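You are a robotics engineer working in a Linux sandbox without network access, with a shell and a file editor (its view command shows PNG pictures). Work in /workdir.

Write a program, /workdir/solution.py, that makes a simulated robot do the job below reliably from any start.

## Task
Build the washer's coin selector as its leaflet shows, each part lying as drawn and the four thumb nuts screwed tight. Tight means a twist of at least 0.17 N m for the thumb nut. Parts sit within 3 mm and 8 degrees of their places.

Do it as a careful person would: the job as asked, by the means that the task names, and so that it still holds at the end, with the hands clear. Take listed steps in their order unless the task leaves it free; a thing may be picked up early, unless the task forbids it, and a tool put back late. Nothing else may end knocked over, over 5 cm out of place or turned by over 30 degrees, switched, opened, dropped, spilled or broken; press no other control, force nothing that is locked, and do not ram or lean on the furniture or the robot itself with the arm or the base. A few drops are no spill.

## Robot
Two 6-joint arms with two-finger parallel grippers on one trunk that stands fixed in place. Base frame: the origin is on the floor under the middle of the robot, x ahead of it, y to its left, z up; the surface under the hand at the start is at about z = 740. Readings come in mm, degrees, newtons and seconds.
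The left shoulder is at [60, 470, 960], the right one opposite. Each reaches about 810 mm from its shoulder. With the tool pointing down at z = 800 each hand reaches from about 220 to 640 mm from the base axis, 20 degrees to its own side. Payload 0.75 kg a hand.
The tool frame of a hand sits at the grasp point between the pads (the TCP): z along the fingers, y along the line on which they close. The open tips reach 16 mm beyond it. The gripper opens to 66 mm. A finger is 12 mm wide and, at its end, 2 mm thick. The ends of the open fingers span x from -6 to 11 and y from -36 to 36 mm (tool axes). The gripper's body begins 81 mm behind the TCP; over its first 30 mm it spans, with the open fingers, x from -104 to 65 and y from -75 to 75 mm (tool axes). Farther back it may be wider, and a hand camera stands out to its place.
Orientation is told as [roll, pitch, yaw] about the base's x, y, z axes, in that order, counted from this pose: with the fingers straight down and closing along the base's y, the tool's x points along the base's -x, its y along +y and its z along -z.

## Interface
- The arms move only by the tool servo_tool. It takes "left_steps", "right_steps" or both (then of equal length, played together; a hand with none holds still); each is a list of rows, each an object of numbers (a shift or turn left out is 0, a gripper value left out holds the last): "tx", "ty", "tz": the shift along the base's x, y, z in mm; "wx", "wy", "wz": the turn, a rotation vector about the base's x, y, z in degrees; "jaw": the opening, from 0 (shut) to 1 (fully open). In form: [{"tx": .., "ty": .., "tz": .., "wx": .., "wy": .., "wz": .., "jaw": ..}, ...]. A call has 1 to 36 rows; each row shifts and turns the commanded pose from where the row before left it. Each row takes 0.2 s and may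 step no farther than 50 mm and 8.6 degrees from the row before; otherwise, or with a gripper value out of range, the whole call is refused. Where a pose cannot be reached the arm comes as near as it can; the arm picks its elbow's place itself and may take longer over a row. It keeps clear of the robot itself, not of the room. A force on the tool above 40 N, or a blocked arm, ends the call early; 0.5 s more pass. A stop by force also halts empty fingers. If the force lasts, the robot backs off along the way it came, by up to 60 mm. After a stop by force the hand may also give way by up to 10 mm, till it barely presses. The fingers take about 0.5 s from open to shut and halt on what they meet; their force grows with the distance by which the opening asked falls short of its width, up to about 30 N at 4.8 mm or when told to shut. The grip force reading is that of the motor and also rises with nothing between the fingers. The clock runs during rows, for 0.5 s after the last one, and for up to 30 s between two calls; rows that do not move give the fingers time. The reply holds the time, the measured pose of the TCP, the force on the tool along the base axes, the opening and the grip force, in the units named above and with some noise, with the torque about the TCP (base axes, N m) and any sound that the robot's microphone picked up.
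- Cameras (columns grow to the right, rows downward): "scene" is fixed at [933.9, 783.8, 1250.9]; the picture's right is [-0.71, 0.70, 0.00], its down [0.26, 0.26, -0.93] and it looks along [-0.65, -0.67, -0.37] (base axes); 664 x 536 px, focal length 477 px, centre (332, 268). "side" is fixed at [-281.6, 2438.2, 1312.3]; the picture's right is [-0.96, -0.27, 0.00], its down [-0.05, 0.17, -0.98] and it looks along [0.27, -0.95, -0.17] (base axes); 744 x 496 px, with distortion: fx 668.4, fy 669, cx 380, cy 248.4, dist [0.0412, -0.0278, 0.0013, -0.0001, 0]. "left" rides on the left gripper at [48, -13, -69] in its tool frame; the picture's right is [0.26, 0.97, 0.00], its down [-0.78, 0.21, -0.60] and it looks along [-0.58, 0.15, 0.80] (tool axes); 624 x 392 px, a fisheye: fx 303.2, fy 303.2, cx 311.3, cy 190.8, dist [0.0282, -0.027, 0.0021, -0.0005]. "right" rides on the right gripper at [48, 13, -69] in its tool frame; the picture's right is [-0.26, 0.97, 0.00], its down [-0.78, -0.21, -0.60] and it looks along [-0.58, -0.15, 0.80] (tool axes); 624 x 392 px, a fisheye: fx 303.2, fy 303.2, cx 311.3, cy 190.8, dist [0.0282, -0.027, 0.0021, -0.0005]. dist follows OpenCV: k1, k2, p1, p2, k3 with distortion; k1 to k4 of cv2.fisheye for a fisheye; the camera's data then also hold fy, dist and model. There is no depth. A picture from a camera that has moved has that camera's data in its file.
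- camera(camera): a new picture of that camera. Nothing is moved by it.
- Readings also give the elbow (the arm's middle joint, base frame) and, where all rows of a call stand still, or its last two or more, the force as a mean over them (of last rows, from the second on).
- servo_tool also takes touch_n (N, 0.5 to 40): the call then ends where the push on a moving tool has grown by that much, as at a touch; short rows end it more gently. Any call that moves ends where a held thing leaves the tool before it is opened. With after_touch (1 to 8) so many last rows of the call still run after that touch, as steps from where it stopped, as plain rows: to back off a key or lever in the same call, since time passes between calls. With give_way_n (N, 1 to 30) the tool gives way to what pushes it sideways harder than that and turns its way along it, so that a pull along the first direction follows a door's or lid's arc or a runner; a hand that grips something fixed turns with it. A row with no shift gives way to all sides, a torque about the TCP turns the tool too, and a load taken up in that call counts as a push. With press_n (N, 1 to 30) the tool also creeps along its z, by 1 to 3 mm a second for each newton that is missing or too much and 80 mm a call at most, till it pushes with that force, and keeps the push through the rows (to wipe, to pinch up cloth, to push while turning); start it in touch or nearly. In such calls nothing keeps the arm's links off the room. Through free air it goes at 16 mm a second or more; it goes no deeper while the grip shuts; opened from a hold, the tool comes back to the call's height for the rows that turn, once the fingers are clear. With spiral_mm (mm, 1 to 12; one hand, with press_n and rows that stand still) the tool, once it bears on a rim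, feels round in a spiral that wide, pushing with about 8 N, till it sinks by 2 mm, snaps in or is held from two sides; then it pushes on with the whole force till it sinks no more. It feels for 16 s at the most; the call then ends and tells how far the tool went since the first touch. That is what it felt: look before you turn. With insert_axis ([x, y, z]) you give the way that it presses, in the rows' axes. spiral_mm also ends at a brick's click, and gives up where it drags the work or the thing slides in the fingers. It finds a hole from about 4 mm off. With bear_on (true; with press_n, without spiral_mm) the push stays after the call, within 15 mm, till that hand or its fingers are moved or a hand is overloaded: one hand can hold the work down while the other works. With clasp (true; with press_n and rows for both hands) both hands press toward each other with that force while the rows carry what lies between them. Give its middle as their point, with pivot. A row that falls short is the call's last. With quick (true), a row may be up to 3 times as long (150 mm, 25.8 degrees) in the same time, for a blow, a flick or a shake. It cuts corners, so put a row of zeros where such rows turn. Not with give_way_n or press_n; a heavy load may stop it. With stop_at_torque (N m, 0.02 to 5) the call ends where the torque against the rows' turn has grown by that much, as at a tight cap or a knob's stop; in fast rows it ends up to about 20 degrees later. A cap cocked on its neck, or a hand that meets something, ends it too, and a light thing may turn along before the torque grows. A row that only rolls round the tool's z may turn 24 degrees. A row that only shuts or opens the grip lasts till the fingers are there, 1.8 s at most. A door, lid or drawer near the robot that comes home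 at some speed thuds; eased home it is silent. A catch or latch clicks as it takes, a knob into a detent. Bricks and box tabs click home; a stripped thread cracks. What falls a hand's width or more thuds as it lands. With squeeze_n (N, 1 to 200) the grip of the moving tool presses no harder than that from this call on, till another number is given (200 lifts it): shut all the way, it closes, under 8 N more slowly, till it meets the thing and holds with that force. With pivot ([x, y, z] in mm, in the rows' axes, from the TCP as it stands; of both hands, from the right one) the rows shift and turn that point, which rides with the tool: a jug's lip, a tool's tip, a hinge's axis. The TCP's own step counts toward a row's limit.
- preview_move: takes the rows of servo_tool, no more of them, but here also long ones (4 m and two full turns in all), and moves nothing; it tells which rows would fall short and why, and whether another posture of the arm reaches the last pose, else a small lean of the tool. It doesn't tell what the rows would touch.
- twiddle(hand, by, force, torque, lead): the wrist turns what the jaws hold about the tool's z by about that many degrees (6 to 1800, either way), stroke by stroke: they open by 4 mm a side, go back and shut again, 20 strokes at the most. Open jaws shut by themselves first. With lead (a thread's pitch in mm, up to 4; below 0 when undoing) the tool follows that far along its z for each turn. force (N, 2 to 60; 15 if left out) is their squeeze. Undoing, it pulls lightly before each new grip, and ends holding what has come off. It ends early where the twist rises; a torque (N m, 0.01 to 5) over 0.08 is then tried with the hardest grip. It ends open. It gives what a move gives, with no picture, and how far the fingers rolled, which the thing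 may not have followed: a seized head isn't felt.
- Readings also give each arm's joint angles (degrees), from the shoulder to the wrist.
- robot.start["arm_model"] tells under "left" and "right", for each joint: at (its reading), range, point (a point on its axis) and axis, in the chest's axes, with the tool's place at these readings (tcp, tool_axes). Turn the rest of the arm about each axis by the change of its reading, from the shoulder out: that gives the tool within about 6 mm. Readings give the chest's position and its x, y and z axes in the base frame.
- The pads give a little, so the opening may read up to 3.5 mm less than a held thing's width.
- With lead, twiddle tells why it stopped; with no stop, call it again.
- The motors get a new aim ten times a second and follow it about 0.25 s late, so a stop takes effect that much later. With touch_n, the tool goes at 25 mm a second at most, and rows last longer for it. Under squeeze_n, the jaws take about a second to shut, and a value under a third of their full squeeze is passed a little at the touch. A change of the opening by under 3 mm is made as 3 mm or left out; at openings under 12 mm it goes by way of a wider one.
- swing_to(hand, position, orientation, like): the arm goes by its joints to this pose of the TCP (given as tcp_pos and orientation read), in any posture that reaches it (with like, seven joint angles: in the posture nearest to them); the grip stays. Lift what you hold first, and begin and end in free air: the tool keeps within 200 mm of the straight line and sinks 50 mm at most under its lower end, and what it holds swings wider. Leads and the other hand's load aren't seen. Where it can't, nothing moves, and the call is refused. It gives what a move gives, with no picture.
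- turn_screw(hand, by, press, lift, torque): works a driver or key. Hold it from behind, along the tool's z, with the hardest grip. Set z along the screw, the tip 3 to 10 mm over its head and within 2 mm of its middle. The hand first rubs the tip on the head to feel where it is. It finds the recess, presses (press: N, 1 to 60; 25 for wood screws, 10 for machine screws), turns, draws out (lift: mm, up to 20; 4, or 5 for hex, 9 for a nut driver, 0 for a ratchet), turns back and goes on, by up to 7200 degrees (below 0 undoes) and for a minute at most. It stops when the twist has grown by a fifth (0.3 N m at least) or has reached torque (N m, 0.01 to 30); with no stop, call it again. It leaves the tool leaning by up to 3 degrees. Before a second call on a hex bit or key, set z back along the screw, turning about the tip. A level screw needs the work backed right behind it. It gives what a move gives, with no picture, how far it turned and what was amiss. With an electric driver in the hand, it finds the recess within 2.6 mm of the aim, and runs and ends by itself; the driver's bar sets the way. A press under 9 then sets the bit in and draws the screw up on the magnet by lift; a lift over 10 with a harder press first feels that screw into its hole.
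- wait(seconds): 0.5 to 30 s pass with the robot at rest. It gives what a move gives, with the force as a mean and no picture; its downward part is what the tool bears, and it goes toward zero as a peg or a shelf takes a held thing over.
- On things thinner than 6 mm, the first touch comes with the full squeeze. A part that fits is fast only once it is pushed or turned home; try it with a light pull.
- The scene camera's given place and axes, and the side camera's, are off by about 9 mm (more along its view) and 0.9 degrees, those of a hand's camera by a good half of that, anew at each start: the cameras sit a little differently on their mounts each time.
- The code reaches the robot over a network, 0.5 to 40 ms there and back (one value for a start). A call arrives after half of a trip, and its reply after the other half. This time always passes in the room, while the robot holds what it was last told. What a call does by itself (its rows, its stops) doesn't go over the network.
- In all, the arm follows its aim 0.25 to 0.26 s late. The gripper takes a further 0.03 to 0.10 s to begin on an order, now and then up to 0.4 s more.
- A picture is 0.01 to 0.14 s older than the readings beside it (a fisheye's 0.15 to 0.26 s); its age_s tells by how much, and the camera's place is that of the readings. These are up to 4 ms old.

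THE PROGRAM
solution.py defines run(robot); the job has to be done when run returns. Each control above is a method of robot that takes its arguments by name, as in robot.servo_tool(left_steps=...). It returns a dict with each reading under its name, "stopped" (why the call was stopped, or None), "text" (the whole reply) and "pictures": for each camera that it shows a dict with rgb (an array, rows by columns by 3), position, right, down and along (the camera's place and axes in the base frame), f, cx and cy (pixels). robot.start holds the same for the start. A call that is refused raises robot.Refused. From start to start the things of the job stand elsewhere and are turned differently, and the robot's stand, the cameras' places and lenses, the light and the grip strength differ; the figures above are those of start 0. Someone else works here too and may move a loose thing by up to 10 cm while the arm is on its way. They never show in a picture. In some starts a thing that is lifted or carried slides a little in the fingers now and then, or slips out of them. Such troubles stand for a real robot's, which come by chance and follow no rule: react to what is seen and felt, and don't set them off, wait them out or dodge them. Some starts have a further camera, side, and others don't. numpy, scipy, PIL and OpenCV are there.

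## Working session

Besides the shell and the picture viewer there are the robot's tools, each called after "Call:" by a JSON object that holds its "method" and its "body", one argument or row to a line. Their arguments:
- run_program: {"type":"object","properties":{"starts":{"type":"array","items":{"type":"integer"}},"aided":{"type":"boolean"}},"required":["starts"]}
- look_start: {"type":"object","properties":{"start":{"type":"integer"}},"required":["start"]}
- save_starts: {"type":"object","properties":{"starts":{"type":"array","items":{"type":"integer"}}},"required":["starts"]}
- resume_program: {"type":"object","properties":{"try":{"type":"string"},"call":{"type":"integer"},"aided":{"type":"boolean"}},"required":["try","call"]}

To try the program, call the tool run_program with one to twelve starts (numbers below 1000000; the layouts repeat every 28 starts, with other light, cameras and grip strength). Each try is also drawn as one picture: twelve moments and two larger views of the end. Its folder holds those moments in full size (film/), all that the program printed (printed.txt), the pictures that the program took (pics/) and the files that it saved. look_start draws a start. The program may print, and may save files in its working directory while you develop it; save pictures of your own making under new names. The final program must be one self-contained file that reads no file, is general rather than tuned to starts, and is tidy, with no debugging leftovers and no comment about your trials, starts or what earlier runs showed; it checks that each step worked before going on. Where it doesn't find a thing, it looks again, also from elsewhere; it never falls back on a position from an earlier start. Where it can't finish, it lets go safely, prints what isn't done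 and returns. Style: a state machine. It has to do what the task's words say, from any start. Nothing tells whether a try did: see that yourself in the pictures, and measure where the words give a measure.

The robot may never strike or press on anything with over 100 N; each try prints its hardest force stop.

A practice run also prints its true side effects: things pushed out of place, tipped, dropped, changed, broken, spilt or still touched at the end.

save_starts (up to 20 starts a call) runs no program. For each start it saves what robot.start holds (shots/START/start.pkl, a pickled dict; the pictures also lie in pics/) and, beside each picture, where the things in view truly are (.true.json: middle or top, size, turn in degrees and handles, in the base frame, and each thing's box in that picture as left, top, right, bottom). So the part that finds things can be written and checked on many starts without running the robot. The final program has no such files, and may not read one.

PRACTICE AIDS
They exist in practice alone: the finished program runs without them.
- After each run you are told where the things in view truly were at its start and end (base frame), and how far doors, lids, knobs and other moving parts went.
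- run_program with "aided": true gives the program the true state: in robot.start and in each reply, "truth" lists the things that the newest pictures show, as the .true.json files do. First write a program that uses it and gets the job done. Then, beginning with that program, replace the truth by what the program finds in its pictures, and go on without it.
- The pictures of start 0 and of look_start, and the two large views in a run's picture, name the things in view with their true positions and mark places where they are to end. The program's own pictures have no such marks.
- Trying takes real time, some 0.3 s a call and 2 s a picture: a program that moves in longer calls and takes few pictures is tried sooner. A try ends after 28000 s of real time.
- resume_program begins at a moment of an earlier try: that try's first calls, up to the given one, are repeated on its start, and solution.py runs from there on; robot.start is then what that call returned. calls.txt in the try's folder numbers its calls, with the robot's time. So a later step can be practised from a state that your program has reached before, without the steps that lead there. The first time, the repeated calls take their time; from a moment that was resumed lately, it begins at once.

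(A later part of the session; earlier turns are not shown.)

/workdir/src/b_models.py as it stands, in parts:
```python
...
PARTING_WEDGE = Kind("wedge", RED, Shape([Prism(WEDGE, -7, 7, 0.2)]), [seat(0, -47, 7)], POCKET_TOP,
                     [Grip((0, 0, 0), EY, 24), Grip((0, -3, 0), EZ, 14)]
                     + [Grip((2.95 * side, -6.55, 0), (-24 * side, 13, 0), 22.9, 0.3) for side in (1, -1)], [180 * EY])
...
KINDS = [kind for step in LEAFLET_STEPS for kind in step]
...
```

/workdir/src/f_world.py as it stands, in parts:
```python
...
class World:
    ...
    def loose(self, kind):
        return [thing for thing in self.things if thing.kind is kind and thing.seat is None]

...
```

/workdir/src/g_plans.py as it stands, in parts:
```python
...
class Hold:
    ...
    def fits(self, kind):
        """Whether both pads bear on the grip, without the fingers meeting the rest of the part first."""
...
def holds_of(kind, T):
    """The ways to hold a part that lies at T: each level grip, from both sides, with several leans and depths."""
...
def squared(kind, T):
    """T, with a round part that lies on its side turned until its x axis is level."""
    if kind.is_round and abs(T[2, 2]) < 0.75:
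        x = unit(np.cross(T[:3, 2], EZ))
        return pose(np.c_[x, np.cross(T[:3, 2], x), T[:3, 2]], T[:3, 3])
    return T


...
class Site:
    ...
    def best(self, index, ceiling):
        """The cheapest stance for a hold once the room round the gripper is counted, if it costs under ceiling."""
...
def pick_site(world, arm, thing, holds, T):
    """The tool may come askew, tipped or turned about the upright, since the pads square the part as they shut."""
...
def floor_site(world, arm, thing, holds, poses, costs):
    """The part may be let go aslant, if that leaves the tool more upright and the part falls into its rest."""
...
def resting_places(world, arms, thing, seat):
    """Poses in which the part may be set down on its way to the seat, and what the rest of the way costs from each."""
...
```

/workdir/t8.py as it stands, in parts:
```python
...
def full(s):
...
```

```bash
cd /workdir && cat t8.py && echo ------- && cat t20.py && echo ---- && cat src/f_world.py
```

```text
from tr import *
from multiprocessing import Pool
LEAF={0:(-138,215,-6.8),1:(38,239,6.8),2:(-25,242,-3),4:(-5,248,-6),9:(-48,258,-6),14:(-96,220,-5),18:(-7,237,-7),22:(-46,255,-1)}
def allrests(k): return [t[:3,:3]@r for r in rests_of(k) for t in k.twins]
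def full(s):
    w,arms=mkworld(s);c=[t for t in w.things if t.kind is COVER][0].T[:3,3];w.calibration.plate=pose(spin(-90*EZ),[c[0]-55,c[1]-275,761]);w.mat=w.plate@pose(t=(0,-35,-10))
    u,v,a=LEAF.get(s,(-40,262,0));w.leaflet=w.mat@pose(spin(a*EZ)@spin(60*EX),(u,v,-7))
    for th in w.things:
        if th.tilt>60:
            out=w.outward(th.T[:3,3]);c=[]
            for up in allrests(th.kind):
                if abs(up[2])>.3 or abs(resting_height(th.kind,aligning(up,EZ),TABLE)-th.T[2,3])>1.6: continue
                for y in range(0,360,2):
                    R=spin(EZ*y)@aligning(up,EZ)
                    c.append(((0 if th.kind.is_round else abs(wrap(heading(R[:,0])-heading(th.T[:,0]))))+(1 if th.kind.is_round else .05)*angle(R[:,2],out),R))
            th.T=pose(min(c,key=lambda c:c[0])[1],th.T[:3,3])
        elif th.tilt>3: th.T=pose(spin(np.cross(EZ,w.outward(th.T[:3,3]))*th.tilt)@th.T[:3,:3],th.T[:3,3])
    return w,arms
def job(s):
    w,arms=full(s);out=[];t0=time.time()
    for th in w.things:
        if KINDS.index(th.kind)>2 and gets_hemmed_in(w,arms,th):
            m=plan_relay(w,arms,th);out.append(f"ASIDE {th.kind.name} {th.T[:2,3]} {m and round(m.cost)}")
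            if m: P=m.place.tool@inverse(m.hold.tool);th.T=settled(th.kind,P,MAT)
    for k in KINDS:
        things=w.loose(k);things.sort(key=lambda t:-t.T[1,3]);seats=sorted(k.seats,key=lambda T:T[0,3])
        for th,seat in zip(things,seats):
            line=[]
            for n in range(4):
                m=plan_move(w,arms,th,seat,5.*(1+n))
                if not m: line.append('NONE');break
                line.append(f"{m.arm.side[0]}{m.cost:.0f}({lean_of(m.pick.tool):.0f},{lean_of(m.place.tool):.0f},w{m.hold.grip.width})")
                if m.to_seat: break
                P=m.place.tool@inverse(m.hold.tool);ups=[EZ,-EZ,unit(P[2,:3]*[1,1,0])] if k.is_round else allrests(k)
                up=max(ups,key=lambda u:u@P[2,:3]);R=aligning(P[:3,:3]@up,EZ)@P[:3,:3];th.T=pose(R,[*P[:2,3],resting_height(k,R,MAT)])
                line[-1]+=f">{P[:2,3].round().astype(int)}s{angle(up,P[2,:3]):.0f}T{angle(R[:,2],EZ):.0f}"
            if len(line)>2 or not m or m.cost>12 or float(line[0][1:line[0].index("(")])>14: out.append(k.name+' '+' '.join(line))
            th.seat=seat
    return f'{s} ({time.time()-t0:.0f}s): '+' | '.join(out)
if __name__=='__main__':
    with Pool(2) as P: print('\n'.join(P.map(job,[int(a) for a in sys.argv[1:]] or range(28))))
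-------
from t8 import *
def gaps(world,tool,opening,cloud):
    hand=fingers(round(opening));local=carry(inverse(tool),cloud);corners,body=carry(tool,hand.corners),carry(tool,GRIPPER_SKIN)
    return dict(ffloor=(corners[:,2]-world.floor(corners,3)).min()+1,bfloor=(body[:,2]-world.floor(body,6)).min()/2,fwall=world.wall_gap(corners),bwall=world.wall_gap(body)/2,fcloud=hand.distance(local).min(),bcloud=GRIPPER_BODY.distance(local).min()/2)
def why(s):
    w,arms=full(s);out=[]
    for k in KINDS:
        things=w.loose(k);things.sort(key=lambda t:-t.T[1,3]);seats=sorted(k.seats,key=lambda T:T[0,3])
        for th,seat in zip(things,seats):
            if w.mat_depth(th.T[:3,3])<70 and not plan_move(w,arms,th,seat):
                T=squared(k,th.T);holds=holds_of(k,T);arm=min(arms,key=lambda a:np.linalg.norm(a.shoulder-T[:3,3]));src=pick_site(w,arm,th,holds,T);best=None;n=0
                for i in np.argsort(src.least):
                    if src.least[i]>=NO_WAY or not holds[i].fits(k): continue
                    for v in np.argsort(src.costs[i])[:12]:
                        if src.costs[i,v]<NO_WAY:
                            n+=1;g=gaps(w,src.tools[i,v],min(66,holds[i].grip.width+9),src.cloud);m=min(g,key=g.get)
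                            if best is None or g[m]>best[0]: best=(g[m],m,lean_of(src.tools[i,v]),holds[i].grip.width)
                out.append(f"{s} {k.name} {T[:3,3].round()} tilt {th.tilt:.0f} yaw-radial {wrap(heading(T[:,0])-heading(T[:3,3]-arm.shoulder)):.0f} d{np.linalg.norm((T[:3,3]-arm.shoulder)[:2]):.0f} depth {w.mat_depth(T[:3,3]):.0f} n{n} "+(f"gap {best[0]:.1f} {best[1]} lean {best[2]:.0f} w{best[3]}" if best else ''))
            th.seat=seat
    return out
if __name__=='__main__':
    with Pool(2) as P: print('\n'.join(sum(P.map(why,[int(a) for a in sys.argv[1:]] or range(28)),[])))
----


# ------------------------------------------------------------------------------------------------ what is where

class Thing:
    """A part at the pose T. `seat` is its pose on the plate once it has been fitted there. A nut stands `height` over
    its seat until it is screwed down."""

    def __init__(self, kind, T, score=0.0, seat=None):
        self.kind, self.T, self.score, self.seat = kind, T, score, seat
        self.height, self.is_tight = kind.short_of_seat, False
        self.failed_holds = []


class Load:
    """A part in the fingers, at the pose T in the tool's frame. `anchor` is that pose as the grip left it."""

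    def __init__(self, thing, grip, T):
        self.thing, self.grip, self.T, self.anchor = thing, grip, T, T

    @property
    def corners(self):
        return carry(self.T, self.thing.kind.shape.corners if self.thing.kind is not COVER else body_cloud(COVER)[::3])


@lru_cache(maxsize=None)
def cloud_of(shape_or_solid):
    """Points all over a shape, for finding how near the gripper comes to it."""
    solids = getattr(shape_or_solid, "solids", [shape_or_solid])
    rims = [solid.edges[:, :3] for solid in solids]
    return np.vstack(rims + [(rim[::2] + solid.middle) / 2 + (rim[::2] - solid.middle) * EZ / 2 for rim, solid in zip(rims, solids)])


def sheet_cloud(width, depth, z):
    return np.stack(np.meshgrid(np.linspace(-width / 2, width / 2, 25), np.linspace(-depth / 2, depth / 2, 18), [z]), -1).reshape(-1, 3)


PLATE_CLOUD = np.vstack([cloud_of(solid) for solid in PLATE_SOLIDS])
COVER_SHEET = sheet_cloud(194, 134, -7.0)


def body_cloud(kind):
    return np.r_[cloud_of(kind.shape), COVER_SHEET] if kind is COVER else cloud_of(kind.shape)


@lru_cache(maxsize=None)
def mass_centre(kind):
    volumes = [ConvexHull(solid.corners).volume for solid in kind.shape.solids]
    return np.average([solid.corners.mean(0) for solid in kind.shape.solids], axis=0, weights=volumes)


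def mass_height(kind, ups):
    """How high the centre of mass lies over a level floor when these directions of the part point up."""
    return (ups @ (mass_centre(kind) - kind.shape.corners).T).max(-1)


def same_rest(kind, a, b):
    if kind.is_round:
        return any(abs((twin[:3, :3] @ a)[2] - b[2]) < 0.3 for twin in kind.twins)
    return any(angle(twin[:3, :3] @ a, b) < 20 for twin in kind.twins)


@lru_cache(maxsize=None)
def rests_of(kind):
    """The directions in the part that point up when it rests on a level floor, beginning with upright."""
    rests = [EZ]
    if kind in (COVER, ANVIL):
        return rests + [EY] * (kind is ANVIL)
    around = np.array([spin(EZ * turn) @ [0.1, 0, 1] for turn in range(0, 360, 30)])
    faces = -Solid(kind.shape.corners).planes[:, :3]
    for up in unit(faces[np.argsort(mass_height(kind, faces))]):
        stable = (mass_height(kind, unit(around @ aligning(EZ, up).T)) > mass_height(kind, up)).all()
        if stable and not any(same_rest(kind, up, rest) for rest in rests):
            rests.append(up)
    return rests


def attitudes(kind, up, step):
    """The different turns, about `step` degrees apart, of a part that rests with this direction up."""
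    if kind.is_round and abs(up[2]) > 0.9:
        return [aligning(up, EZ)]
    twofold = any(angle(twin[:3, :3] @ up, up) < 1 or kind.is_round for twin in kind.twins[1:])
    span = 180 if twofold else 360
    return [spin(EZ * turn) @ aligning(up, EZ) for turn in np.linspace(0, span, round(span / step), endpoint=False)]


def resting_height(kind, R, floor):
    return floor + (kind.half_height if kind is COVER else -(kind.shape.corners @ R[2]).min())


def nearest_twin(kind, T, like):
    """Among the poses in which the part looks as it does at T, the one that is turned most like `like`."""
    twins = [T @ twin for twin in kind.twins]
    if kind.is_round:
        twins = [pose(aligning(like[:3, 2], twin[:3, 2]) @ like[:3, :3], T[:3, 3]) for twin in twins]
    return min(twins, key=lambda twin: np.linalg.norm(step_between(like, twin)[:3]))


def pinched(kind, grip, T):
    """The part's pose in the tool's frame after the pads have squared and centred it, from the pose T before."""
    across, middle = T[:3, :3] @ grip.across, carry(T, grip.middle)
    by_flank = kind.is_round and abs(grip.across[2]) < 0.5
    R = aligning(T[:3, 2], T[:3, 2] * [1, 0, 1]) if by_flank else aligning(across, EY * np.sign(across[1]))
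    return pose(R @ T[:3, :3], R @ (T[:3, 3] - middle) + middle * [1, 0, 1])


def settled(kind, T, floor):
    """The pose into which a part falls that is let go at T just over a level floor."""
    if kind.is_round:
        ups = [EZ, -EZ, unit(T[2, :3] * [1, 1, 0])]
    else:
        ups = [twin[:3, :3] @ up for up in rests_of(kind) for twin in kind.twins]
    R = aligning(T[:3, :3] @ max(ups, key=lambda up: up @ T[2, :3]), EZ) @ T[:3, :3]
    return pose(R, [*T[:2, 3], resting_height(kind, R, floor)])


def levelled(kind, T):
    """T, with its tilt set right if the part lies nearly as it would on a level floor."""
    rest = settled(kind, T, 0.0)
    return pose(rest[:3, :3], T[:3, 3]) if np.linalg.norm(step_between(T, rest)[:3]) < 4.5 else T


class World:
    def __init__(self, calibration):
        self.calibration, self.things = calibration, []
        self.mat, self.leaflet = None, None

    @property
    def plate(self):
        return self.calibration.plate

    def pose_of(self, thing):
        return thing.T if thing.seat is None else self.plate @ thing.seat

    def missing(self, kind):
        return len(kind.seats) - sum(thing.kind is kind for thing in self.things)

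    def open_seats(self, kind):
        return [seat for seat in kind.seats if not any(thing.seat is seat for thing in self.things)]

    def loose(self, kind):
        return [thing for thing in self.things if thing.kind is kind and thing.seat is None]

    def slack_nuts(self):
        return [thing for thing in self.things if thing.kind is NUT and thing.seat is not None and not thing.is_tight]

    def uncovered(self):
        """The parts that are not under the cover."""
        is_open = bool(self.open_seats(COVER))
        return [thing for thing in self.things if is_open or thing.seat is None or thing.kind in (COVER, NUT)]

    def when_due(self, thing):
        """The world as it will be when this part's turn has come."""
        later, kinds = copy.copy(self), KINDS[:KINDS.index(thing.kind) + 1]
        later.things = [other for other in self.things if other is thing or other.kind not in kinds]
        later.things += [Thing(kind, None, seat=seat) for kind in kinds for seat in kind.seats]
        return later

    def explains(self, place, within=10.0):
        """Whether a known part lies at this place."""
        clouds = (carry(self.pose_of(thing), body_cloud(thing.kind) if thing.seat is None else cloud_of(thing.kind.shape))
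                  for thing in self.uncovered())
        return any(np.linalg.norm(cloud[:, :2] - place[:2], axis=1).min() < within for cloud in clouds)

    def mat_depth(self, points):
        """How far inside the mat's border the points lie."""
        return (MAT_HALF - np.abs(carry(inverse(self.mat), points)[..., :2])).min(-1)

    def plate_depth(self, points):
        return (np.array([97, 67]) - np.abs(carry(inverse(self.plate), points)[..., :2])).min(-1)

    def outward(self, point):
        """The level direction in which the mat's nearest border is crossed."""
        uv = carry(inverse(self.mat), point)[:2]
        axis = np.argmin(MAT_HALF - np.abs(uv))
        return self.mat[:3, axis] * np.sign(uv[axis])

    def floor(self, points, margin=0.0):
        top = PLATE_TOP + COVER_TOP * (not self.open_seats(COVER))
        return np.where(self.plate_depth(points) > -margin, top, np.where(self.mat_depth(points) > -margin, MAT, TABLE))

    def walls(self):
        """The tall things before and behind the mat, as (shape, pose)."""
        return [(BEAM, np.eye(4)), (BASKET, self.mat)] + ([] if self.leaflet is None else [(LEAFLET, self.leaflet)])

    def wall_gap(self, points):
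        return min(shape.distance(carry(inverse(T), points)).min() for shape, T in self.walls())

    def cloud(self, without=None):
        """Points on everything low."""
        parts = [carry(self.plate, PLATE_CLOUD), carry(self.mat, cloud_of(BATTENS))]
        parts += [carry(self.pose_of(thing), body_cloud(thing.kind)) for thing in self.things if thing is not without]
        return np.vstack(parts)

    def fitted_blockers(self, plate, without=None):
        """The fitted parts on a plate at this pose, as Picture takes things that may hide others."""
        return [(thing.kind.shape, plate @ thing.seat, 0.6) for thing in self.things
                if thing.seat is not None and thing is not without]

    def blockers(self, without=None):
        return [] if self.mat is None else [(MAT_SLAB, self.mat, 0.0)] + self.fitted_blockers(self.plate, without)
```

```bash
cd /workdir && sed -n 286,304p src/i_job.py && time python3 t20.py 7 2 && time python3 t8.py 7 2
```

```text
            neighbours = [other for other in world.things if other is not thing and other.seat is None]
            for other in sorted(neighbours, key=lambda other: np.linalg.norm(other.T[:3, 3] - thing.T[:3, 3])):
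                if overlap(world, thing, other, 40) and self.plan_aside(other):
                    return self.approach
        self.leads.append(thing)
        world.things.remove(thing)
        return self.search

    def approach(self):
        """Hovers over the part and makes sure that it lies as planned."""
        thing, pick = self.thing, self.move.pick
        self.go(self.move.arm, shifted(pick.tool, HOVER * way_up(pick.tool)), min(pick.opening + 16, FULL_OPENING))
        picture = self.look()
        seen = find_again(self.world, thing, picture)
        note("  seen", seen.score, step_between(thing.T, nearest_twin(thing.kind, seen.T, thing.T)))  #D
        keep("seen", picture, [(thing.kind, seen.T)])  #D
        if seen.score < 0.4:
            return self.lose()
        change = self.correct(seen.T)
7 wedge [636. 141. 746.] tilt 90 yaw-radial -40 d663 depth -16 n1538 gap 4.2 fcloud lean 30 w14
7 (30s): wedge NONE
2 (20s): wedge r38(32,52,w14)>[335   9]s38T0 l2(0,0,w24)
real	0m24.610s
user	0m31.021s
sys	0m1.184s

real	0m30.505s
user	0m48.319s
sys	0m1.369s
```

```bash
cd /workdir && cat src/d_arm.py && cat src/b_models.py
```

```text
# ------------------------------------------------------------------------------------------------ the arms

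UPPER_ARM, FOREARM, HAND = 305.94, 300.0, 199.7
HAND_TO_TOOL = np.array([[0, 0, 1], [0, 1, 0], [-1, 0, 0]], float)


def hinge(axis, radians):
    c, s = np.cos(radians), np.sin(radians)
    i, j = (axis + 1) % 3, (axis + 2) % 3
    R = np.zeros(np.shape(radians) + (3, 3))
    R[..., axis, axis], R[..., i, i], R[..., j, j], R[..., j, i], R[..., i, j] = 1, c, c, s, -s
    return R


def forward(shoulder, joints):
    """The tool's pose and the step that it makes per degree of each joint.

    The joints are: the arm's heading, the upper arm's dip below level, the elbow's bend, and the wrist's roll,
    pitch and second roll."""
    R, point, axes, points = np.eye(3), np.array(shoulder, float), [], []
    for axis, turn, length in zip((2, 1, 1, 0, 1, 0), np.radians(joints), (0, UPPER_ARM, FOREARM, 0, HAND, 0)):
        axes.append(R[:, axis])
        points.append(point)
        R = R @ hinge(axis, turn)
        point = point + length * R[:, 0]
    axes = np.array(axes)
    return pose(R @ HAND_TO_TOOL, point), np.c_[axes, np.radians(np.cross(axes, point - np.array(points)))].T


def backward(shoulder, T):
    """The joints for one pose or a stack of poses. Out of reach, the elbow's bend is zero."""
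    wrist = T[..., :3, 3] - HAND * T[..., :3, 2] - shoulder
    x, y, z = np.moveaxis(wrist, -1, 0)
    bend = np.arccos(np.clip((x * x + y * y + z * z - UPPER_ARM ** 2 - FOREARM ** 2) / (2 * UPPER_ARM * FOREARM), -1, 1))
    dip = -np.arctan2(z, np.hypot(x, y)) - np.arctan2(FOREARM * np.sin(bend), UPPER_ARM + FOREARM * np.cos(bend))
    swing = np.arctan2(y, x)
    N = hinge(1, -dip - bend) @ hinge(2, -swing) @ T[..., :3, :3] @ HAND_TO_TOOL.T
    return np.degrees(np.stack([swing, dip, bend, np.arctan2(N[..., 1, 0], -N[..., 2, 0]),
                                np.arccos(np.clip(N[..., 0, 0], -1, 1)), np.arctan2(N[..., 0, 1], N[..., 0, 2])], -1))


def reading_pose(reply, side):
    turn = Rotation.from_euler("xyz", reply[side + "_orientation"], degrees=True).as_matrix()
    return pose(turn @ TOOL_DOWN, reply[side + "_tcp_pos"])


def camera_pose(data):
    return pose(Rotation.from_matrix(np.array([data["right"], data["down"], data["along"]]).T).as_matrix(), data["position"])


def usual_lead(joints, ways):
    """By how much the command leads joints that last ran the given ways (1, -1, or 0 for neither)."""
    reach = (UPPER_ARM * np.cos(np.radians(joints[1])) + FOREARM * np.cos(np.radians(joints[1] + joints[2]))) / 540
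    return np.array([0, -1.15 * reach, -0.38, 0, 0, 0]) + ways * np.array([0.15, 0.83 * reach, 0.2, 0.12, 0.12, 0.12])


class Slipped(Exception):
    """The part has left the fingers."""


class Hindered(Exception):
    """A move that should have been free was stopped."""


class HandPicture(Picture):
    """A picture together with the posture in which the arm took it. `others` are its blockers beside the fingers."""

    def __init__(self, arm, data, joints, opening, others=()):
        super().__init__(data, None)
        self.arm, self.joints, self.opening = arm, joints, opening
        self.locate(others)

    def locate(self, others=()):
        """Places the picture by the arm's latest calibration, and returns it."""
        self.tool = self.arm.pose_at(self.joints)
        self.camera, self.blockers = self.tool @ self.arm.mount, [(fingers(round(self.opening)), self.tool, 1.0), *others]
        return self


class Arm:
    """One arm with its gripper and camera. Poses are those of the true fingers, as far as they are calibrated.

    The joints sag, and stick until their command leads them far enough. So the command is kept track of, and exact
    moves end with each joint running the same way every time, which makes its lead repeat."""

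    ROWS = 36
    SETTLING_TIME = 0.5
    ROW_KEYS = ("wx", "wy", "wz", "tx", "ty", "tz")
    TIPS = 18 * EZ
    DEAD_BAND = np.array([0.3, 2.2, 1.1, 0.2, 0.6, 0.2])
    NEWTON_METRES_PER_DEGREE = 2.7

    def __init__(self, robot, side):
        self.robot, self.side = robot, side
        self.sign = 1 if side == "left" else -1
        self.shoulder = np.array([60.0, 470.0 * self.sign, 960.0])
        self.offsets, self.flange = np.zeros(6), np.eye(4)
        self.given_mount = inverse(reading_pose(robot.start, side)) @ camera_pose(robot.start["pictures"][side])
        self.mount = self.given_mount
        self.command, self.ways = None, np.zeros(6)
        self.trim, self.trimmed_at = None, np.zeros(6)
        self.load = None
        self.take_in(robot.start)

    def take_in(self, reply):
        self.reply = reply
        self.joints = backward(self.shoulder, reading_pose(reply, self.side))
        self.opening = float(reply[self.side + "_grip_width"])
        if self.load and self.opening < self.load.grip.width - 5:
            self.command = None
            raise Slipped

    def call(self, control, **arguments):
        try:
            self.take_in(control(**arguments))
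        except self.robot.Refused as refusal:
            raise Hindered(str(refusal)) from None

    def pose_at(self, joints):
        return forward(self.shoulder, joints + self.offsets)[0] @ self.flange

    def joints_for(self, T):
        return backward(self.shoulder, T @ inverse(self.flange)) - self.offsets

    @property
    def tool(self):
        return self.pose_at(self.joints)

    def miss(self, T):
        """How far the fingertips are from their place, with an error in height counting less."""
        step = lever(self.tool[:3, :3] @ self.TIPS) @ step_between(self.tool, T)
        return float(np.linalg.norm(step * [0.08, 0.08, 0.4, 1, 1, 0.35]))

    def look(self, blockers=()):
        time.sleep(self.SETTLING_TIME)
        data = self.robot.camera(camera=self.side)["pictures"][self.side]
        self.joints = backward(self.shoulder, camera_pose(data) @ inverse(self.given_mount))
        return HandPicture(self, data, self.joints, self.opening, blockers)

    def swing(self, aim):
        """Sets the command to these joint values, which must be near the present ones."""
        T, self.command = forward(self.shoulder, aim)[0], None
        angles = Rotation.from_matrix(T[:3, :3] @ TOOL_DOWN).as_euler("xyz", degrees=True)
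        self.call(self.robot.swing_to, hand=self.side, position=T[:3, 3].tolist(), orientation=angles.tolist(),
                  like=list(self.reply[self.side + "_joint angles"]))
        self.command = None if self.reply["stopped"] else T

    def relax(self):
        """Sets the command to where it just holds the arm up."""
        self.ways = np.zeros(6)
        self.swing(self.joints + usual_lead(self.joints, self.ways))

    def rows_through(self, aims, step_mm=49.0):
        """The rows that take the command through these joint values."""
        if self.command is None:
            self.relax()
        rows, last = [], self.command
        for aim in aims:
            T = forward(self.shoulder, aim)[0]
            step = step_between(last, T)
            only_rolls = np.linalg.norm(np.r_[np.cross(step[:3], T[:3, 2]), step[3:]]) < 0.01
            count = int(max(np.linalg.norm(step[:3]) / (23.5 if only_rolls else 8.5), np.linalg.norm(step[3:]) / step_mm)) + 1
            rows += [dict(zip(self.ROW_KEYS, (step / count).tolist())) for _ in range(count)]
            last = T
        return rows

    def play(self, rows, **options):
        """Plays rows, in as many calls as they need. Returns why they were stopped, or None."""
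        command, self.command = self.command, None
        for first in range(0, len(rows), self.ROWS):
            self.call(self.robot.servo_tool, **{self.side + "_steps": rows[first:first + self.ROWS]}, **options)
            if self.reply["stopped"]:
                return self.reply["stopped"]
        if command is not None and "press_n" not in options:
            for row in rows:
                command = nudged(command, np.array([row.get(key, 0.0) for key in self.ROW_KEYS]))
            self.command = command
        return None

    def line(self, T, step_mm=15.0, start=None):
        """The joint path of a straight move to T."""
        start = self.tool if start is None else start
        step = step_between(start, T)
        count = int(max(np.linalg.norm(step[:3]) / 8, np.linalg.norm(step[3:]) / step_mm)) + 1
        return [self.joints_for(nudged(start, step * (k + 1) / count)) for k in range(count)]

    def aloft(self, T):
        """T, raised if need be until the gripper and its load pass over all that lies on the mat."""
        points = np.r_[GRIPPER_CORNERS, self.load.corners] if self.load else GRIPPER_CORNERS
        return shifted(T, EZ * max(0.0, CLEAR_HEIGHT - carry(T, points)[:, 2].min()))

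    def route(self, stops):
        """The joint path that rises, goes by the joints from stop to stop, and comes straight down on the last."""
        start, end = self.tool, stops[-1]
        stops = [self.aloft(T) for T in (start, *stops)]
        path = self.line(stops[0], 20.0) if stops[0][2, 3] > start[2, 3] + 1 else []
        for A, B in zip(stops, stops[1:]):
            a, b = self.joints_for(A), self.joints_for(B)
            span = np.abs(b - a)
            count = int(max(span[:3].max() / 4.2, span[3:].max() / 7.5, np.linalg.norm(B[:3, 3] - A[:3, 3]) / 40)) + 1
            path += [self.joints_for(self.aloft(self.pose_at(a + (b - a) * (k + 1) / count))) for k in range(count)]
        return path + (self.line(end, 15.0, stops[-1]) if stops[-1][2, 3] > end[2, 3] + 1 else [])

    def rows_along(self, path):
        """The rows that make the joints follow a path."""
        aims, last, ways = [], self.joints, self.ways
        for joints in path:
            moves = np.abs(joints - last) > 0.05
            ways, last = np.where(moves, np.sign(joints - last), ways), np.where(moves, joints, last)
            aims.append(joints + usual_lead(joints, ways))
        rows, self.ways = self.rows_through(aims), ways
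        return rows

    def follow(self, path, opening=None, at_end=False):
        """Moves through free air along a joint path, and changes the opening on the way or at the end."""
        rows = self.rows_along(path) + [{}]
        if opening is not None:
            rows[-at_end]["jaw"] = opening / FULL_OPENING
        if self.play(rows):
            raise Hindered(self.reply["stopped"])

    def screw(self, start, centre, turns, torque):
        """From the tool's pose `start`, goes through these clockwise turns about the upright through centre.

        Returns the turn reached; it ends early where that takes the torque."""
        path = [self.joints_for(turned(start, -EZ * turn, centre)) for turn in turns]
        self.play(self.rows_along(path), stop_at_torque=torque)
        return (heading(start[:, 1]) - heading(self.tool[:, 1]) + 20) % 360 - 20

    @property
    def twist(self):
        """The torque with which the fingers turn something clockwise about the upright, by the wrist's last motor."""
        axis = reading_pose(self.reply, self.side)[:3, 2]
        return float(axis @ self.reply[self.side + "_wrist_torque"] / axis[2])

    def travel(self, *stops, opening=None):
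        if np.abs(self.joints_for(stops[-1]) - self.trimmed_at).max() > 12:
            self.trim = None
        self.follow(self.route(stops), opening)

    def rise(self, mm):
        self.follow(self.line(shifted(self.tool, mm * EZ), 8.0))

    def goal_for(self, T):
        """The joints for an exact move to T. Close to the last one, the elbow keeps its bend and the tool tips a little
        instead, since a nearly straight elbow has to travel far for a small change."""
        goal, axis, tips = self.joints_for(T), unit(np.cross(EZ, T[:3, 3] - self.shoulder)), carry(T, self.TIPS)
        tip = 0.1 * (self.trimmed_at[2] - goal[2]) / (self.joints_for(turned(T, 0.1 * axis, tips))[2] - goal[2] + 1e-9)
        return self.joints_for(turned(T, tip * axis, tips)) if self.trim is not None and abs(tip) < 2.0 else goal

    def come_down(self, T, blockers=()):
        """Comes down on T from a little above and takes a picture there. The miss trims the next command."""
        goal = self.goal_for(T)
        fall = (self.joints_for(T) - self.joints_for(shifted(T, 5 * EZ))) * [1, 1, 0, 1, 1, 1]
        self.ways = np.where(fall < -0.05, -1, 1)
        trim, gain = (np.zeros(6), 0.9) if self.trim is None else (self.trim, 0.6)
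        aim = goal + usual_lead(goal, self.ways) + trim
        self.swing(aim - self.ways * (np.maximum(np.abs(fall), 0.25) + self.DEAD_BAND))
        time.sleep(self.SETTLING_TIME)
        self.swing(aim)
        picture = self.look(blockers)
        if not self.reply["stopped"]:
            trim = np.clip(trim + gain * (goal - self.joints), -0.9, 0.9)
        self.trim, self.trimmed_at = trim, goal
        note("  down", (lever(18 * T[:3, 2]) @ step_between(T, self.tool)), "trim", self.trim)  #D
        return picture

    def dip(self, T):
        """Goes on down to T after come_down, just as exactly."""
        goal = self.goal_for(T)
        self.swing(goal + usual_lead(goal, self.ways) + self.trim)

    def lower(self, T, push):
        """Goes on down to T slowly after come_down, and then pushes for a moment with so many newtons."""
        goal = self.goal_for(T)
        aim = goal + (usual_lead(goal, self.ways) + self.trim) * [0, 1, 1, 1, 1, 1]
        torques = -push * np.degrees(forward(self.shoulder, goal)[1][5]) / 1000
        pushing = aim + torques / self.NEWTON_METRES_PER_DEGREE
        self.play(self.rows_through([aim, pushing, pushing, aim], 2.5))

    def feel_for_hole(self):
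        down = reading_pose(self.reply, self.side)[:3, :3] @ self.tool[:3, :3].T @ -EZ
        self.play([{}] * 3, press_n=5, spiral_mm=2.5, insert_axis=down.tolist())

    def set_opening(self, opening, **options):
        return self.play([{"jaw": float(np.clip(opening / FULL_OPENING, 0, 1))}], **options)

    def shut(self, squeeze=200.0):
        """Shuts the fingers until they press."""
        for _ in range(3):
            self.set_opening(0, squeeze_n=squeeze)
            if self.reply[self.side + "_finger_force"] > min(0.6 * squeeze, 12):
                break


# ------------------------------------------------------------------------------------------------ the kit

TABLE, MAT, PLATE_TOP = 740.0, 751.0, 761.0
STUDS = [(-83, 53), (83, 53), (-83, -53), (83, -53)]
STUD_TOP, COVER_TOP, PIN_TOP, POCKET_TOP = 37.0, 20.0, 11.0, 4.0
WEDGE = np.array([(-13, -12), (13, -12), (0, 12)], float)


def seat(u, v, w, turn=0.0):
    """A pose on the plate, whose frame has u to the right, v away from the robot and w up from its top face."""
    return pose(spin(turn * EZ), (u, v, w))


class Grip:
    """A way to hold a part: the fingers close along `across` on the point `middle`, `width` apart."""

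    def __init__(self, middle, across, width, cost=0.0):
        self.middle, self.across, self.width, self.cost = np.array(middle, float), unit(across), width, cost


class Kind:
    """A sort of part. Its frame lies in the middle of its box, with z up as it sits in the selector.

    `twins` are the turns that leave it looking the same; a round part may also be turned freely about z. `lookalikes`
    are the poses in which it looks nearly the same.
    `catch` is how far over its seat it meets the pins or walls that take it, and it slides down on them until it is
    `short_of_seat` over it."""

    def __init__(self, name, tint, shape, seats, catch, grips, twins=(), is_round=False, holes=(), short_of_seat=0.0):
        self.name, self.tint, self.shape, self.seats, self.catch = name, tint, shape, seats, catch
        self.grips, self.is_round, self.holes, self.short_of_seat = grips, is_round, holes, short_of_seat
        self.twins = [np.eye(4)] + [pose(spin(turn)) for turn in twins]
        self.lookalikes = [np.eye(4)]
        self.half_height = -shape.corners[:, 2].min()


def drilled(solids, holes, diameter=5.7, z0=-7.0, z1=7.0):
    return Shape(solids, [bore(u, v, diameter, z0, z1) for u, v in holes])


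def round_grips(diameter, length):
    return [Grip((0, 0, 0), EX, diameter), Grip((0, 0, 0), EZ, length, 0.5)]


def bar_grips(across, width, offsets, height=0.0):
    return [Grip((offset, 0, height), across, width, abs(offset) / 12) for offset in offsets]


# A tint is a range of hue, saturation and value.
RED, ORANGE = [(-15, 16), (0.25, 1), (0.1, 1)], [(12, 46), (0.5, 1), (0.15, 1)]
BRASS, YELLOW = [(22, 68), (0.5, 1), (0.1, 1)], [(37, 70), (0.3, 1), (0.2, 1)]
GREEN, BLUE = [(90, 165), (0.22, 1), (0.08, 1)], [(185, 235), (0.25, 1), (0.1, 1)]
WHITE, STEEL, DARK = [(-90, 270), (0, 0.38), (0.45, 1)], [(-90, 45), (0, 0.8), (0.15, 1)], [(-90, 115), (0, 0.55), (0, 0.6)]
FLIP, HALF_TURNS = [180 * EX], [180 * EZ, 180 * EX, 180 * EY]
ROLLER = Kind("roller", WHITE, drilled([Cylinder(0, 0, 9, -7, 7, 0.6)], [(0, 0)]), [seat(34, 30, 7)], PIN_TOP,
              round_grips(18, 14), FLIP, True, [(0, 0)])
SHORT_RAMP = Kind("short ramp", ORANGE, drilled([block(0, 0, 48, 12, -7, 7, radius=0.4)], [(-15, 0), (15, 0)]),
                  [seat(38, -12, 7, 18)], PIN_TOP,
                  bar_grips(EY, 12, (0, -12, 12)) + bar_grips(EZ, 14, [0]) + [Grip((0, 0, 0), EX, 48, 0.7)], HALF_TURNS,
                  holes=[(-15, 0), (15, 0)])
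LONG_RAMP = Kind("long ramp", BRASS, drilled([block(0, 0, 68, 12, -7, 7, radius=0.2)], [(-24, 0), (24, 0)]),
                 [seat(-33, 28, 7, -14)], PIN_TOP, bar_grips(EY, 12, (0, -12, 12, -22, 22)) + bar_grips(EZ, 14, [0]), HALF_TURNS,
                 holes=[(-24, 0), (24, 0)])
ANVIL = Kind("anvil", STEEL, Shape([block(0, 0, 14, 22, -7, 7, radius=0.5, spacing=1.3)], is_polished=True), [seat(82, 12, 7)],
             POCKET_TOP, [Grip((0, 0, 0), EX, 14), Grip((0, 0, 0), EY, 22, 0.3), Grip((0, 0, 0), EZ, 14)], HALF_TURNS)
MAGNET = Kind("magnet", DARK, Shape([Cylinder(0, 0, 8, -7, 7, 1.0)]), [seat(6, 53, 7)], POCKET_TOP,
              round_grips(16, 14), FLIP, True)
PARTING_WEDGE = Kind("wedge", RED, Shape([Prism(WEDGE, -7, 7, 0.2)]), [seat(0, -47, 7)], POCKET_TOP,
                     [Grip((0, 0, 0), EY, 24), Grip((0, -3, 0), EZ, 14)]
                     + [Grip((2.95 * side, -6.55, 0), (-24 * side, 13, 0), 22.9, 0.3) for side in (1, -1)], [180 * EY])
PARTING_WEDGE.lookalikes = [turned(np.eye(4), turn * EZ, -4 * EY) for turn in (0, 120, -120)]
SWITCH = Kind("switch", DARK, drilled([block(0, -1.5, 30, 16, -7, 7, radius=0.4), block(-8, 8, 6, 3, -3, 3)],
                                        [(-9, -1.5), (9, -1.5)]), [seat(46, -44.5, 7)], PIN_TOP,
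              [Grip((0, -1.5, 0), EX, 30), Grip((5, -1.5, 0), EY, 16, 0.3), Grip((0, -1.5, 0), EZ, 14)],
              holes=[(-9, -1.5), (9, -1.5)])
LEVER = Kind("lever", GREEN, drilled([Cylinder(21, 0, 8, -7, 7, 0.4), block(-2, 0, 44, 8, -7, 7, radius=0.4),
                                        block(-26, 0, 6, 20, -7, 7, radius=1.0)], [(21, 0)]),
             [seat(-87, -8, 7)], PIN_TOP,
             bar_grips(EY, 8, (3, -8)) + [Grip((0, 0, 0), EX, 58, 14.0), Grip((0, 0, 0), EZ, 14)], FLIP, holes=[(21, 0)])
CRADLE = Kind("cradle", BLUE, drilled([Cylinder(-10, -4.5, 8, -7, 7, 0.4), block(4, -4.5, 28, 8, -7, 7, radius=0.4),
                                         block(-10, 4, 8, 17, -7, 7, radius=0.4)], [(-10, -4.5)]),
              [seat(-23, -13.5, 7)], PIN_TOP,
              [Grip((8, -4.5, 0), EY, 8), Grip((0, -4.5, 0), EX, 36, 0.7), Grip((-10, 0, 0), EY, 25, 0.7),
               Grip((-6, -4.5, 0), EZ, 14)], holes=[(-10, -4.5)])
SPACER = Kind("spacer", YELLOW, drilled([Cylinder(0, 0, 7, -8, 8, 0.6)], [(0, 0)], 6.8, -8.0, 8.0),
              [seat(u, v, 8) for u, v in STUDS], STUD_TOP, round_grips(14, 16), FLIP, True, [(0, 0)])
NUT = Kind("nut", BRASS,
           drilled([Cylinder(0, 0, 12.85, -2.4, 6.5, 1.2), Cylinder(0, 0, 6.5, -6.5, -2.4)], [(0, 0)], 6.0, -6.5, 6.5),
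           [seat(u, v, COVER_TOP + 6.5) for u, v in STUDS], STUD_TOP - COVER_TOP,
           [Grip((0, 0, 2), EX, 25), Grip((0, 0, 0), EZ, 13, 0.5)], (), True, [(0, 0)], 6.0)
COVER = Kind("cover", DARK,
             Shape([block(0, 0, 50, 12, -7, 11, radius=0.8)],
                   [painted(rectangle(0, 0, 194, 134), -7.2, 7.0)]
                   + [ring_samples(u, v, 3.75, -7.2, 1, -1, 0, 2.0) for u, v in STUDS]),
             [seat(0, 0, 27)], STUD_TOP - 16, bar_grips(EY, 12, (0, -12, 12), 4) + [Grip((0, 0, 4), EX, 50, 0.3)], [180 * EZ], holes=STUDS)
COVER.half_height = 11.0
LEAFLET_STEPS = [[ROLLER, SHORT_RAMP, LONG_RAMP], [ANVIL, MAGNET, PARTING_WEDGE], [SWITCH, LEVER, CRADLE],
                 [SPACER], [COVER], [NUT]]
KINDS = [kind for step in LEAFLET_STEPS for kind in step]


def pocket(inner, outer):
    """The rims and feet of a pocket's wall."""
    rows = []
    for outline, sign in ((inner, -1), (outer, 1)):
        ring = np.c_[outline, np.zeros(len(outline))]
        for a, b in zip(ring, np.roll(ring, -1, 0)):
            n = sign * unit(np.cross(b - a, EZ))
            rows += [edge_samples(a + POCKET_TOP * EZ, b + POCKET_TOP * EZ, EZ, n, 0, 2.7),
                     edge_samples(a, b, n, n, 0, 2.7)]
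    return np.vstack(rows)


def base_plate():
    """The plate's shape, and the solids on it that the fingers have to keep clear of."""
    fine = dict(radius=0.05, spacing=2.3)
    solids = [Cylinder(u, v, 3, 14.8, STUD_TOP - 2, 1.7, 2.7) for u, v in STUDS]
    solids += [Cylinder(u, v, 2.9, 0, 15.8, **fine) for u, v in STUDS]
    for kind in (ROLLER, SHORT_RAMP, LONG_RAMP, SWITCH, LEVER, CRADLE):
        solids += [Cylinder(*carry(kind.seats[0], [u, v, 0])[:2], 2.5, 0, 9.9, **fine) for u, v in kind.holes]
    solids += [block(u, v + side * 6.3, 5.8, 2.2, 0, 4, **fine) for u, v in ((-11, -18), (-90, -8)) for side in (1, -1)]
    solids += [block(-47.4 + side * 15, 63.4, 3, 6.8, 0, 7.8, **fine) for side in (1, -1)]
    around = np.arange(20) * np.pi / 10
    pockets = [rectangle(82, 12, 14, 22), 8 * np.c_[np.cos(around), np.sin(around)] + (6, 53), WEDGE + (0, -47)]
    marks = [pocket(widened(outline, 0.55), widened(outline, 2.65)) for outline in pockets]
    marks += [painted(rectangle(*label), 0, 2.7) for label in ((-47.4, 62.2, 26.6, 8.3), (-45, -61, 30, 8), (45, -61, 30, 8))]
    slab = block(0, 0, 193.6, 133.9, -10.3, -0.15, radius=3.3, spacing=5.3)
    return Shape(solids + [slab], marks), solids + [slab], Shape([], plain=[Prism(widened(p, 2.65), 0, POCKET_TOP) for p in pockets])


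PLATE, PLATE_SOLIDS, POCKETS = base_plate()
PLATE_SOLIDS += POCKETS.solids
PLATE_BLOCK = Shape([], plain=[block(0, 0, 194, 134, -10, 2)] + PLATE_SOLIDS[:4])

# The bench is told in the frame of the mat's top face, with u to the right and v away from the robot.
MAT_HALF = np.array([450.0, 170.0])
MAT_GREEN = Shape([], [painted(rectangle(0, 0, 890, 330), 0, 6.0)])
MAT_SLAB = Shape([], plain=[block(0, 0, 898, 338, -11, -2.5)])
BATTENS = Shape([block(-275, 90 + side * 35, 150, 10, 0, 14) for side in (1, -1)])
BASKET = Shape([block(428, 295, 304, 200, -11, 80, spacing=6.0)], plain=[block(428, 320, 304, 150, -11, 130)])
LEAFLET = Shape([], [painted(rectangle(0, 160, 420, 320), 0, 8.0)], plain=[block(0, 160, 420, 330, -20, -0.5)])
LEAFLET_SLOPE = 60.0
# The beam on which the robot's arms stand, in the base frame, with the berth that the robot gives it.
BEAM = Shape([], plain=[block(-30, 0, 420, 1160, 765, 848)])

# ------------------------------------------------------------------------------------------------ the gripper

FULL_OPENING = 66.0
CLEAR_HEIGHT = 820.0
# Behind the fingers, in the tool's frame: their rail, the wrist, the hand camera, and the bracket opposite it.
BODY_SOLIDS = [Solid([(x, side * y, z) for x, y in ((-26, 74), (12, 74), (-36, 25), (27, 25)) for side in (1, -1) for z in (-78, -103)])]
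BODY_SOLIDS += [Solid([(x, y, z) for x, z in profile for y in (-half, half)]) for half, profile in (
    (28, ((-42, -103), (27, -103), (27, -190), (-42, -190))),
    (26, ((66, -76), (50, -63), (20, -92), (20, -102), (54, -92))),
    (24, ((-98, -92), (-109, -118), (-70, -138), (-30, -130), (-30, -108))))]
GRIPPER_BODY = Shape([], plain=BODY_SOLIDS)
GRIPPER_SKIN = np.vstack([(solid.corners[:, None] + solid.corners)[np.triu_indices(len(solid.corners))] / 2 for solid in BODY_SOLIDS])
GRIPPER_CORNERS = np.r_[GRIPPER_BODY.corners, [(x, y, 16) for x in (-2, 9) for y in (-35, 35)]]
FINGER_NEAR_EDGE = np.array([(8.41, 1.88, 16), (19.64, 25.79, -40)])
FINGER_FAR_EDGE = np.array([(-1.31, 0.03, 16), (-26.33, 6.79, -55)])
FINGER_TIP_EDGE = np.array([(-1.2, 0.02, 15.65), (8.3, 0.14, 15.92)])


def on_finger(points, side, opening):
    return (np.array(points, float) + [0, opening / 2, 0]) * [1, side, 1]


@lru_cache(maxsize=None)
def fingers(opening):
    """Both fingers in the tool's frame, each as a blade and the thick root behind it."""
    blade = [*FINGER_NEAR_EDGE, *FINGER_FAR_EDGE, (8.4, 0, 16), (-1.3, 2, 16), (19.6, 5, -40), (-26, 22, -55)]
    root = [(x, y, z) for y in (6, 26) for x, z in ((20, -38), (26, -48), (26, -58), (10, -85), (-38, -85), (-26, -55))]
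    return Shape([], plain=[Solid(on_finger(part, side, opening)) for side in (1, -1) for part in (blade, root)])


def finger_edges(opening):
    """The straight edges of the fingers that a hand camera sees against the room."""
    marks = []
    for side in (1, -1):
        for (a, b), spacing in ((FINGER_NEAR_EDGE, 2.4), (FINGER_FAR_EDGE, 2.8), (FINGER_TIP_EDGE, 1.2)):
            marks.append(edge_samples(*on_finger([a + 0.05 * (b - a), a + 0.85 * (b - a)], side, opening), EX, EX, 0, spacing))
    return Shape([], marks)
```

```bash
cd /workdir && cat > t41.py <<'EOF'
from t20 import *
s=int(sys.argv[1])
w,arms=full(s)
for k in KINDS:
    things=w.loose(k);things.sort(key=lambda t:-t.T[1,3]);seats=sorted(k.seats,key=lambda T:T[0,3])
    if k is PARTING_WEDGE: break
    for th,seat in zip(things,seats): th.seat=seat
th=things[0];seat=seats[0]
print(th.T.round(2))
poses,costs=resting_places(w,arms,th,seat)
print(len(poses),np.round(costs[::12],1))
T=squared(k,th.T);holds=holds_of(k,T)
for arm in arms:
    src=pick_site(w,arm,th,holds,T);tg=floor_site(w,arm,th,holds,poses,costs)
    least=src.least+tg.least+[h.cost for h in holds]
    print(arm.side,src.least.min(),tg.least.min(),least.min())
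    n=0
    for i in np.argsort(least)[:400]:
        h=holds[i]
        if least[i]>=120: break
        f=h.fits(k)
        if not f: n+=1;continue
        p=src.best(i,120);q=tg.best(i,120)
        print(n,h.grip.width,round(least[i],1),round(src.least[i],1),round(tg.least[i],1),p and round(p.cost,1),q and round(q.cost,1));n+=1
        if n>220: break
EOF
python3 t41.py 7 | head -90
```

```text
[[  0.17  -0.31   0.94 636.  ]
 [ -0.45   0.82   0.35 141.  ]
 [ -0.88  -0.48  -0.   746.  ]
 [  0.     0.     0.     1.  ]]
432 [ 1.9  3.   1.9  1.9  4.4  4.4  1.9  3.   1.9  1.9  4.4  4.4 15.9 15.9 15.9 15.9 15.9 15.9 15.9 15.9 15.9 15.9 15.9 15.9 15.9 15.9 15.9 15.9 15.9 15.9 15.9 15.9 15.9 15.9 15.9 15.9]
left 1.718898236776543 4.219834710743799 10.655254692480018
0 24 10.7 5.8 4.8 None 5.1
1 24 10.7 5.8 4.8 None 5.0
2 24 11.1 5.8 4.8 None 4.9
3 24 11.1 6.9 4.2 None 4.3
4 24 11.1 5.5 5.6 None 5.9
5 24 11.1 5.8 4.8 None 4.9
6 24 11.1 6.9 4.2 None 4.4
7 24 11.1 5.5 5.6 None 5.7
8 24 11.5 6.9 4.2 None 4.2
9 24 11.5 5.5 5.6 None 5.7
10 24 11.5 6.9 4.2 None 4.3
11 24 11.5 5.5 5.6 None 5.6
12 24 11.5 3.4 8.2 None 8.2
13 24 11.6 2.5 9.1 None 11.0
14 24 11.6 2.5 9.1 None 9.1
15 24 11.7 3.5 8.2 None 8.2
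16 24 11.7 5.3 6.4 None 6.5
17 24 11.8 5.3 6.4 None 6.7
18 24 11.9 4.5 7.4 None 9.6
19 24 11.9 3.4 8.2 None 8.2
20 24 12.0 2.5 9.1 None 12.6
21 24 12.0 2.5 9.1 None 9.1
22 24 12.0 4.7 7.4 None 7.6
23 24 12.1 3.5 8.2 None 8.2
24 24 12.1 5.3 6.4 None 6.4
25 24 12.2 5.8 4.8 None 4.8
26 24 12.2 5.3 6.4 None 6.5
27 24 12.2 2.1 10.1 None 10.1
28 24 12.2 2.1 10.1 None None
29 24 12.2 5.8 4.8 None 4.8
30 24 12.3 4.5 7.4 None 9.3
31 24 12.4 4.7 7.4 None 7.4
32 24 12.6 2.1 10.1 None None
33 24 12.6 2.1 10.1 None 10.1
34 24 12.6 6.9 4.2 None 4.2
35 24 12.6 5.5 5.6 None 5.6
36 24 12.6 6.9 4.2 None 4.2
37 24 12.6 5.5 5.6 None 5.6
38 24 13.0 1.9 11.2 None 11.2
39 24 13.0 1.9 11.2 None None
44 24 13.3 5.3 6.4 None 6.4
45 24 13.3 5.4 6.4 None 6.4
47 24 13.4 1.9 11.2 None 11.2
48 24 13.4 1.9 11.2 None None
52 24 14.3 1.7 12.6 None 12.6
53 24 14.5 1.9 12.6 None None
60 14 16.5 2.8 13.8 5.0 None
61 14 16.7 3.0 13.8 4.7 None
62 24 16.8 3.0 13.8 None 14.7
63 14 16.9 2.7 13.8 4.3 None
65 14 17.0 3.2 13.8 4.7 None
66 14 17.1 2.9 13.8 4.3 None
67 14 17.1 3.4 13.8 None None
68 14 17.2 3.4 13.8 5.3 None
69 14 17.3 3.2 13.8 4.6 None
70 14 17.5 3.4 13.8 None None
71 14 17.5 3.4 13.8 4.8 None
72 14 17.6 3.9 13.8 6.3 None
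74 14 18.0 2.7 13.8 4.1 None
75 14 18.0 4.2 13.8 None None
76 14 18.0 3.8 13.8 5.3 None
77 14 18.0 4.2 13.8 None None
78 14 18.1 2.9 13.8 4.3 None
79 24 18.3 4.5 13.8 None 14.7
80 14 18.4 4.2 13.8 None None
81 14 18.4 4.2 13.8 None None
82 14 18.4 3.1 13.8 4.5 None
83 14 18.5 4.7 13.8 6.7 None
85 14 18.6 3.3 13.8 None None
86 14 18.6 3.4 13.8 4.8 None
87 14 18.8 5.1 13.8 8.4 None
88 14 18.9 4.7 13.8 6.2 None
89 14 19.0 5.2 13.8 None None
90 14 19.0 5.2 13.8 None None
91 14 19.0 3.8 13.8 5.2 None
92 14 19.2 5.0 13.8 6.7 None
93 14 19.3 5.2 13.8 None None
94 14 19.3 5.2 13.8 None None
95 14 19.5 4.2 13.8 None None
96 14 19.5 4.2 13.8 10.2 None
98 14 19.9 6.2 13.8 10.0 None
99 14 19.9 4.7 13.8 6.1 None
100 24 20.0 7.4 12.6 None None
102 14 20.3 5.0 13.8 6.7 None
```

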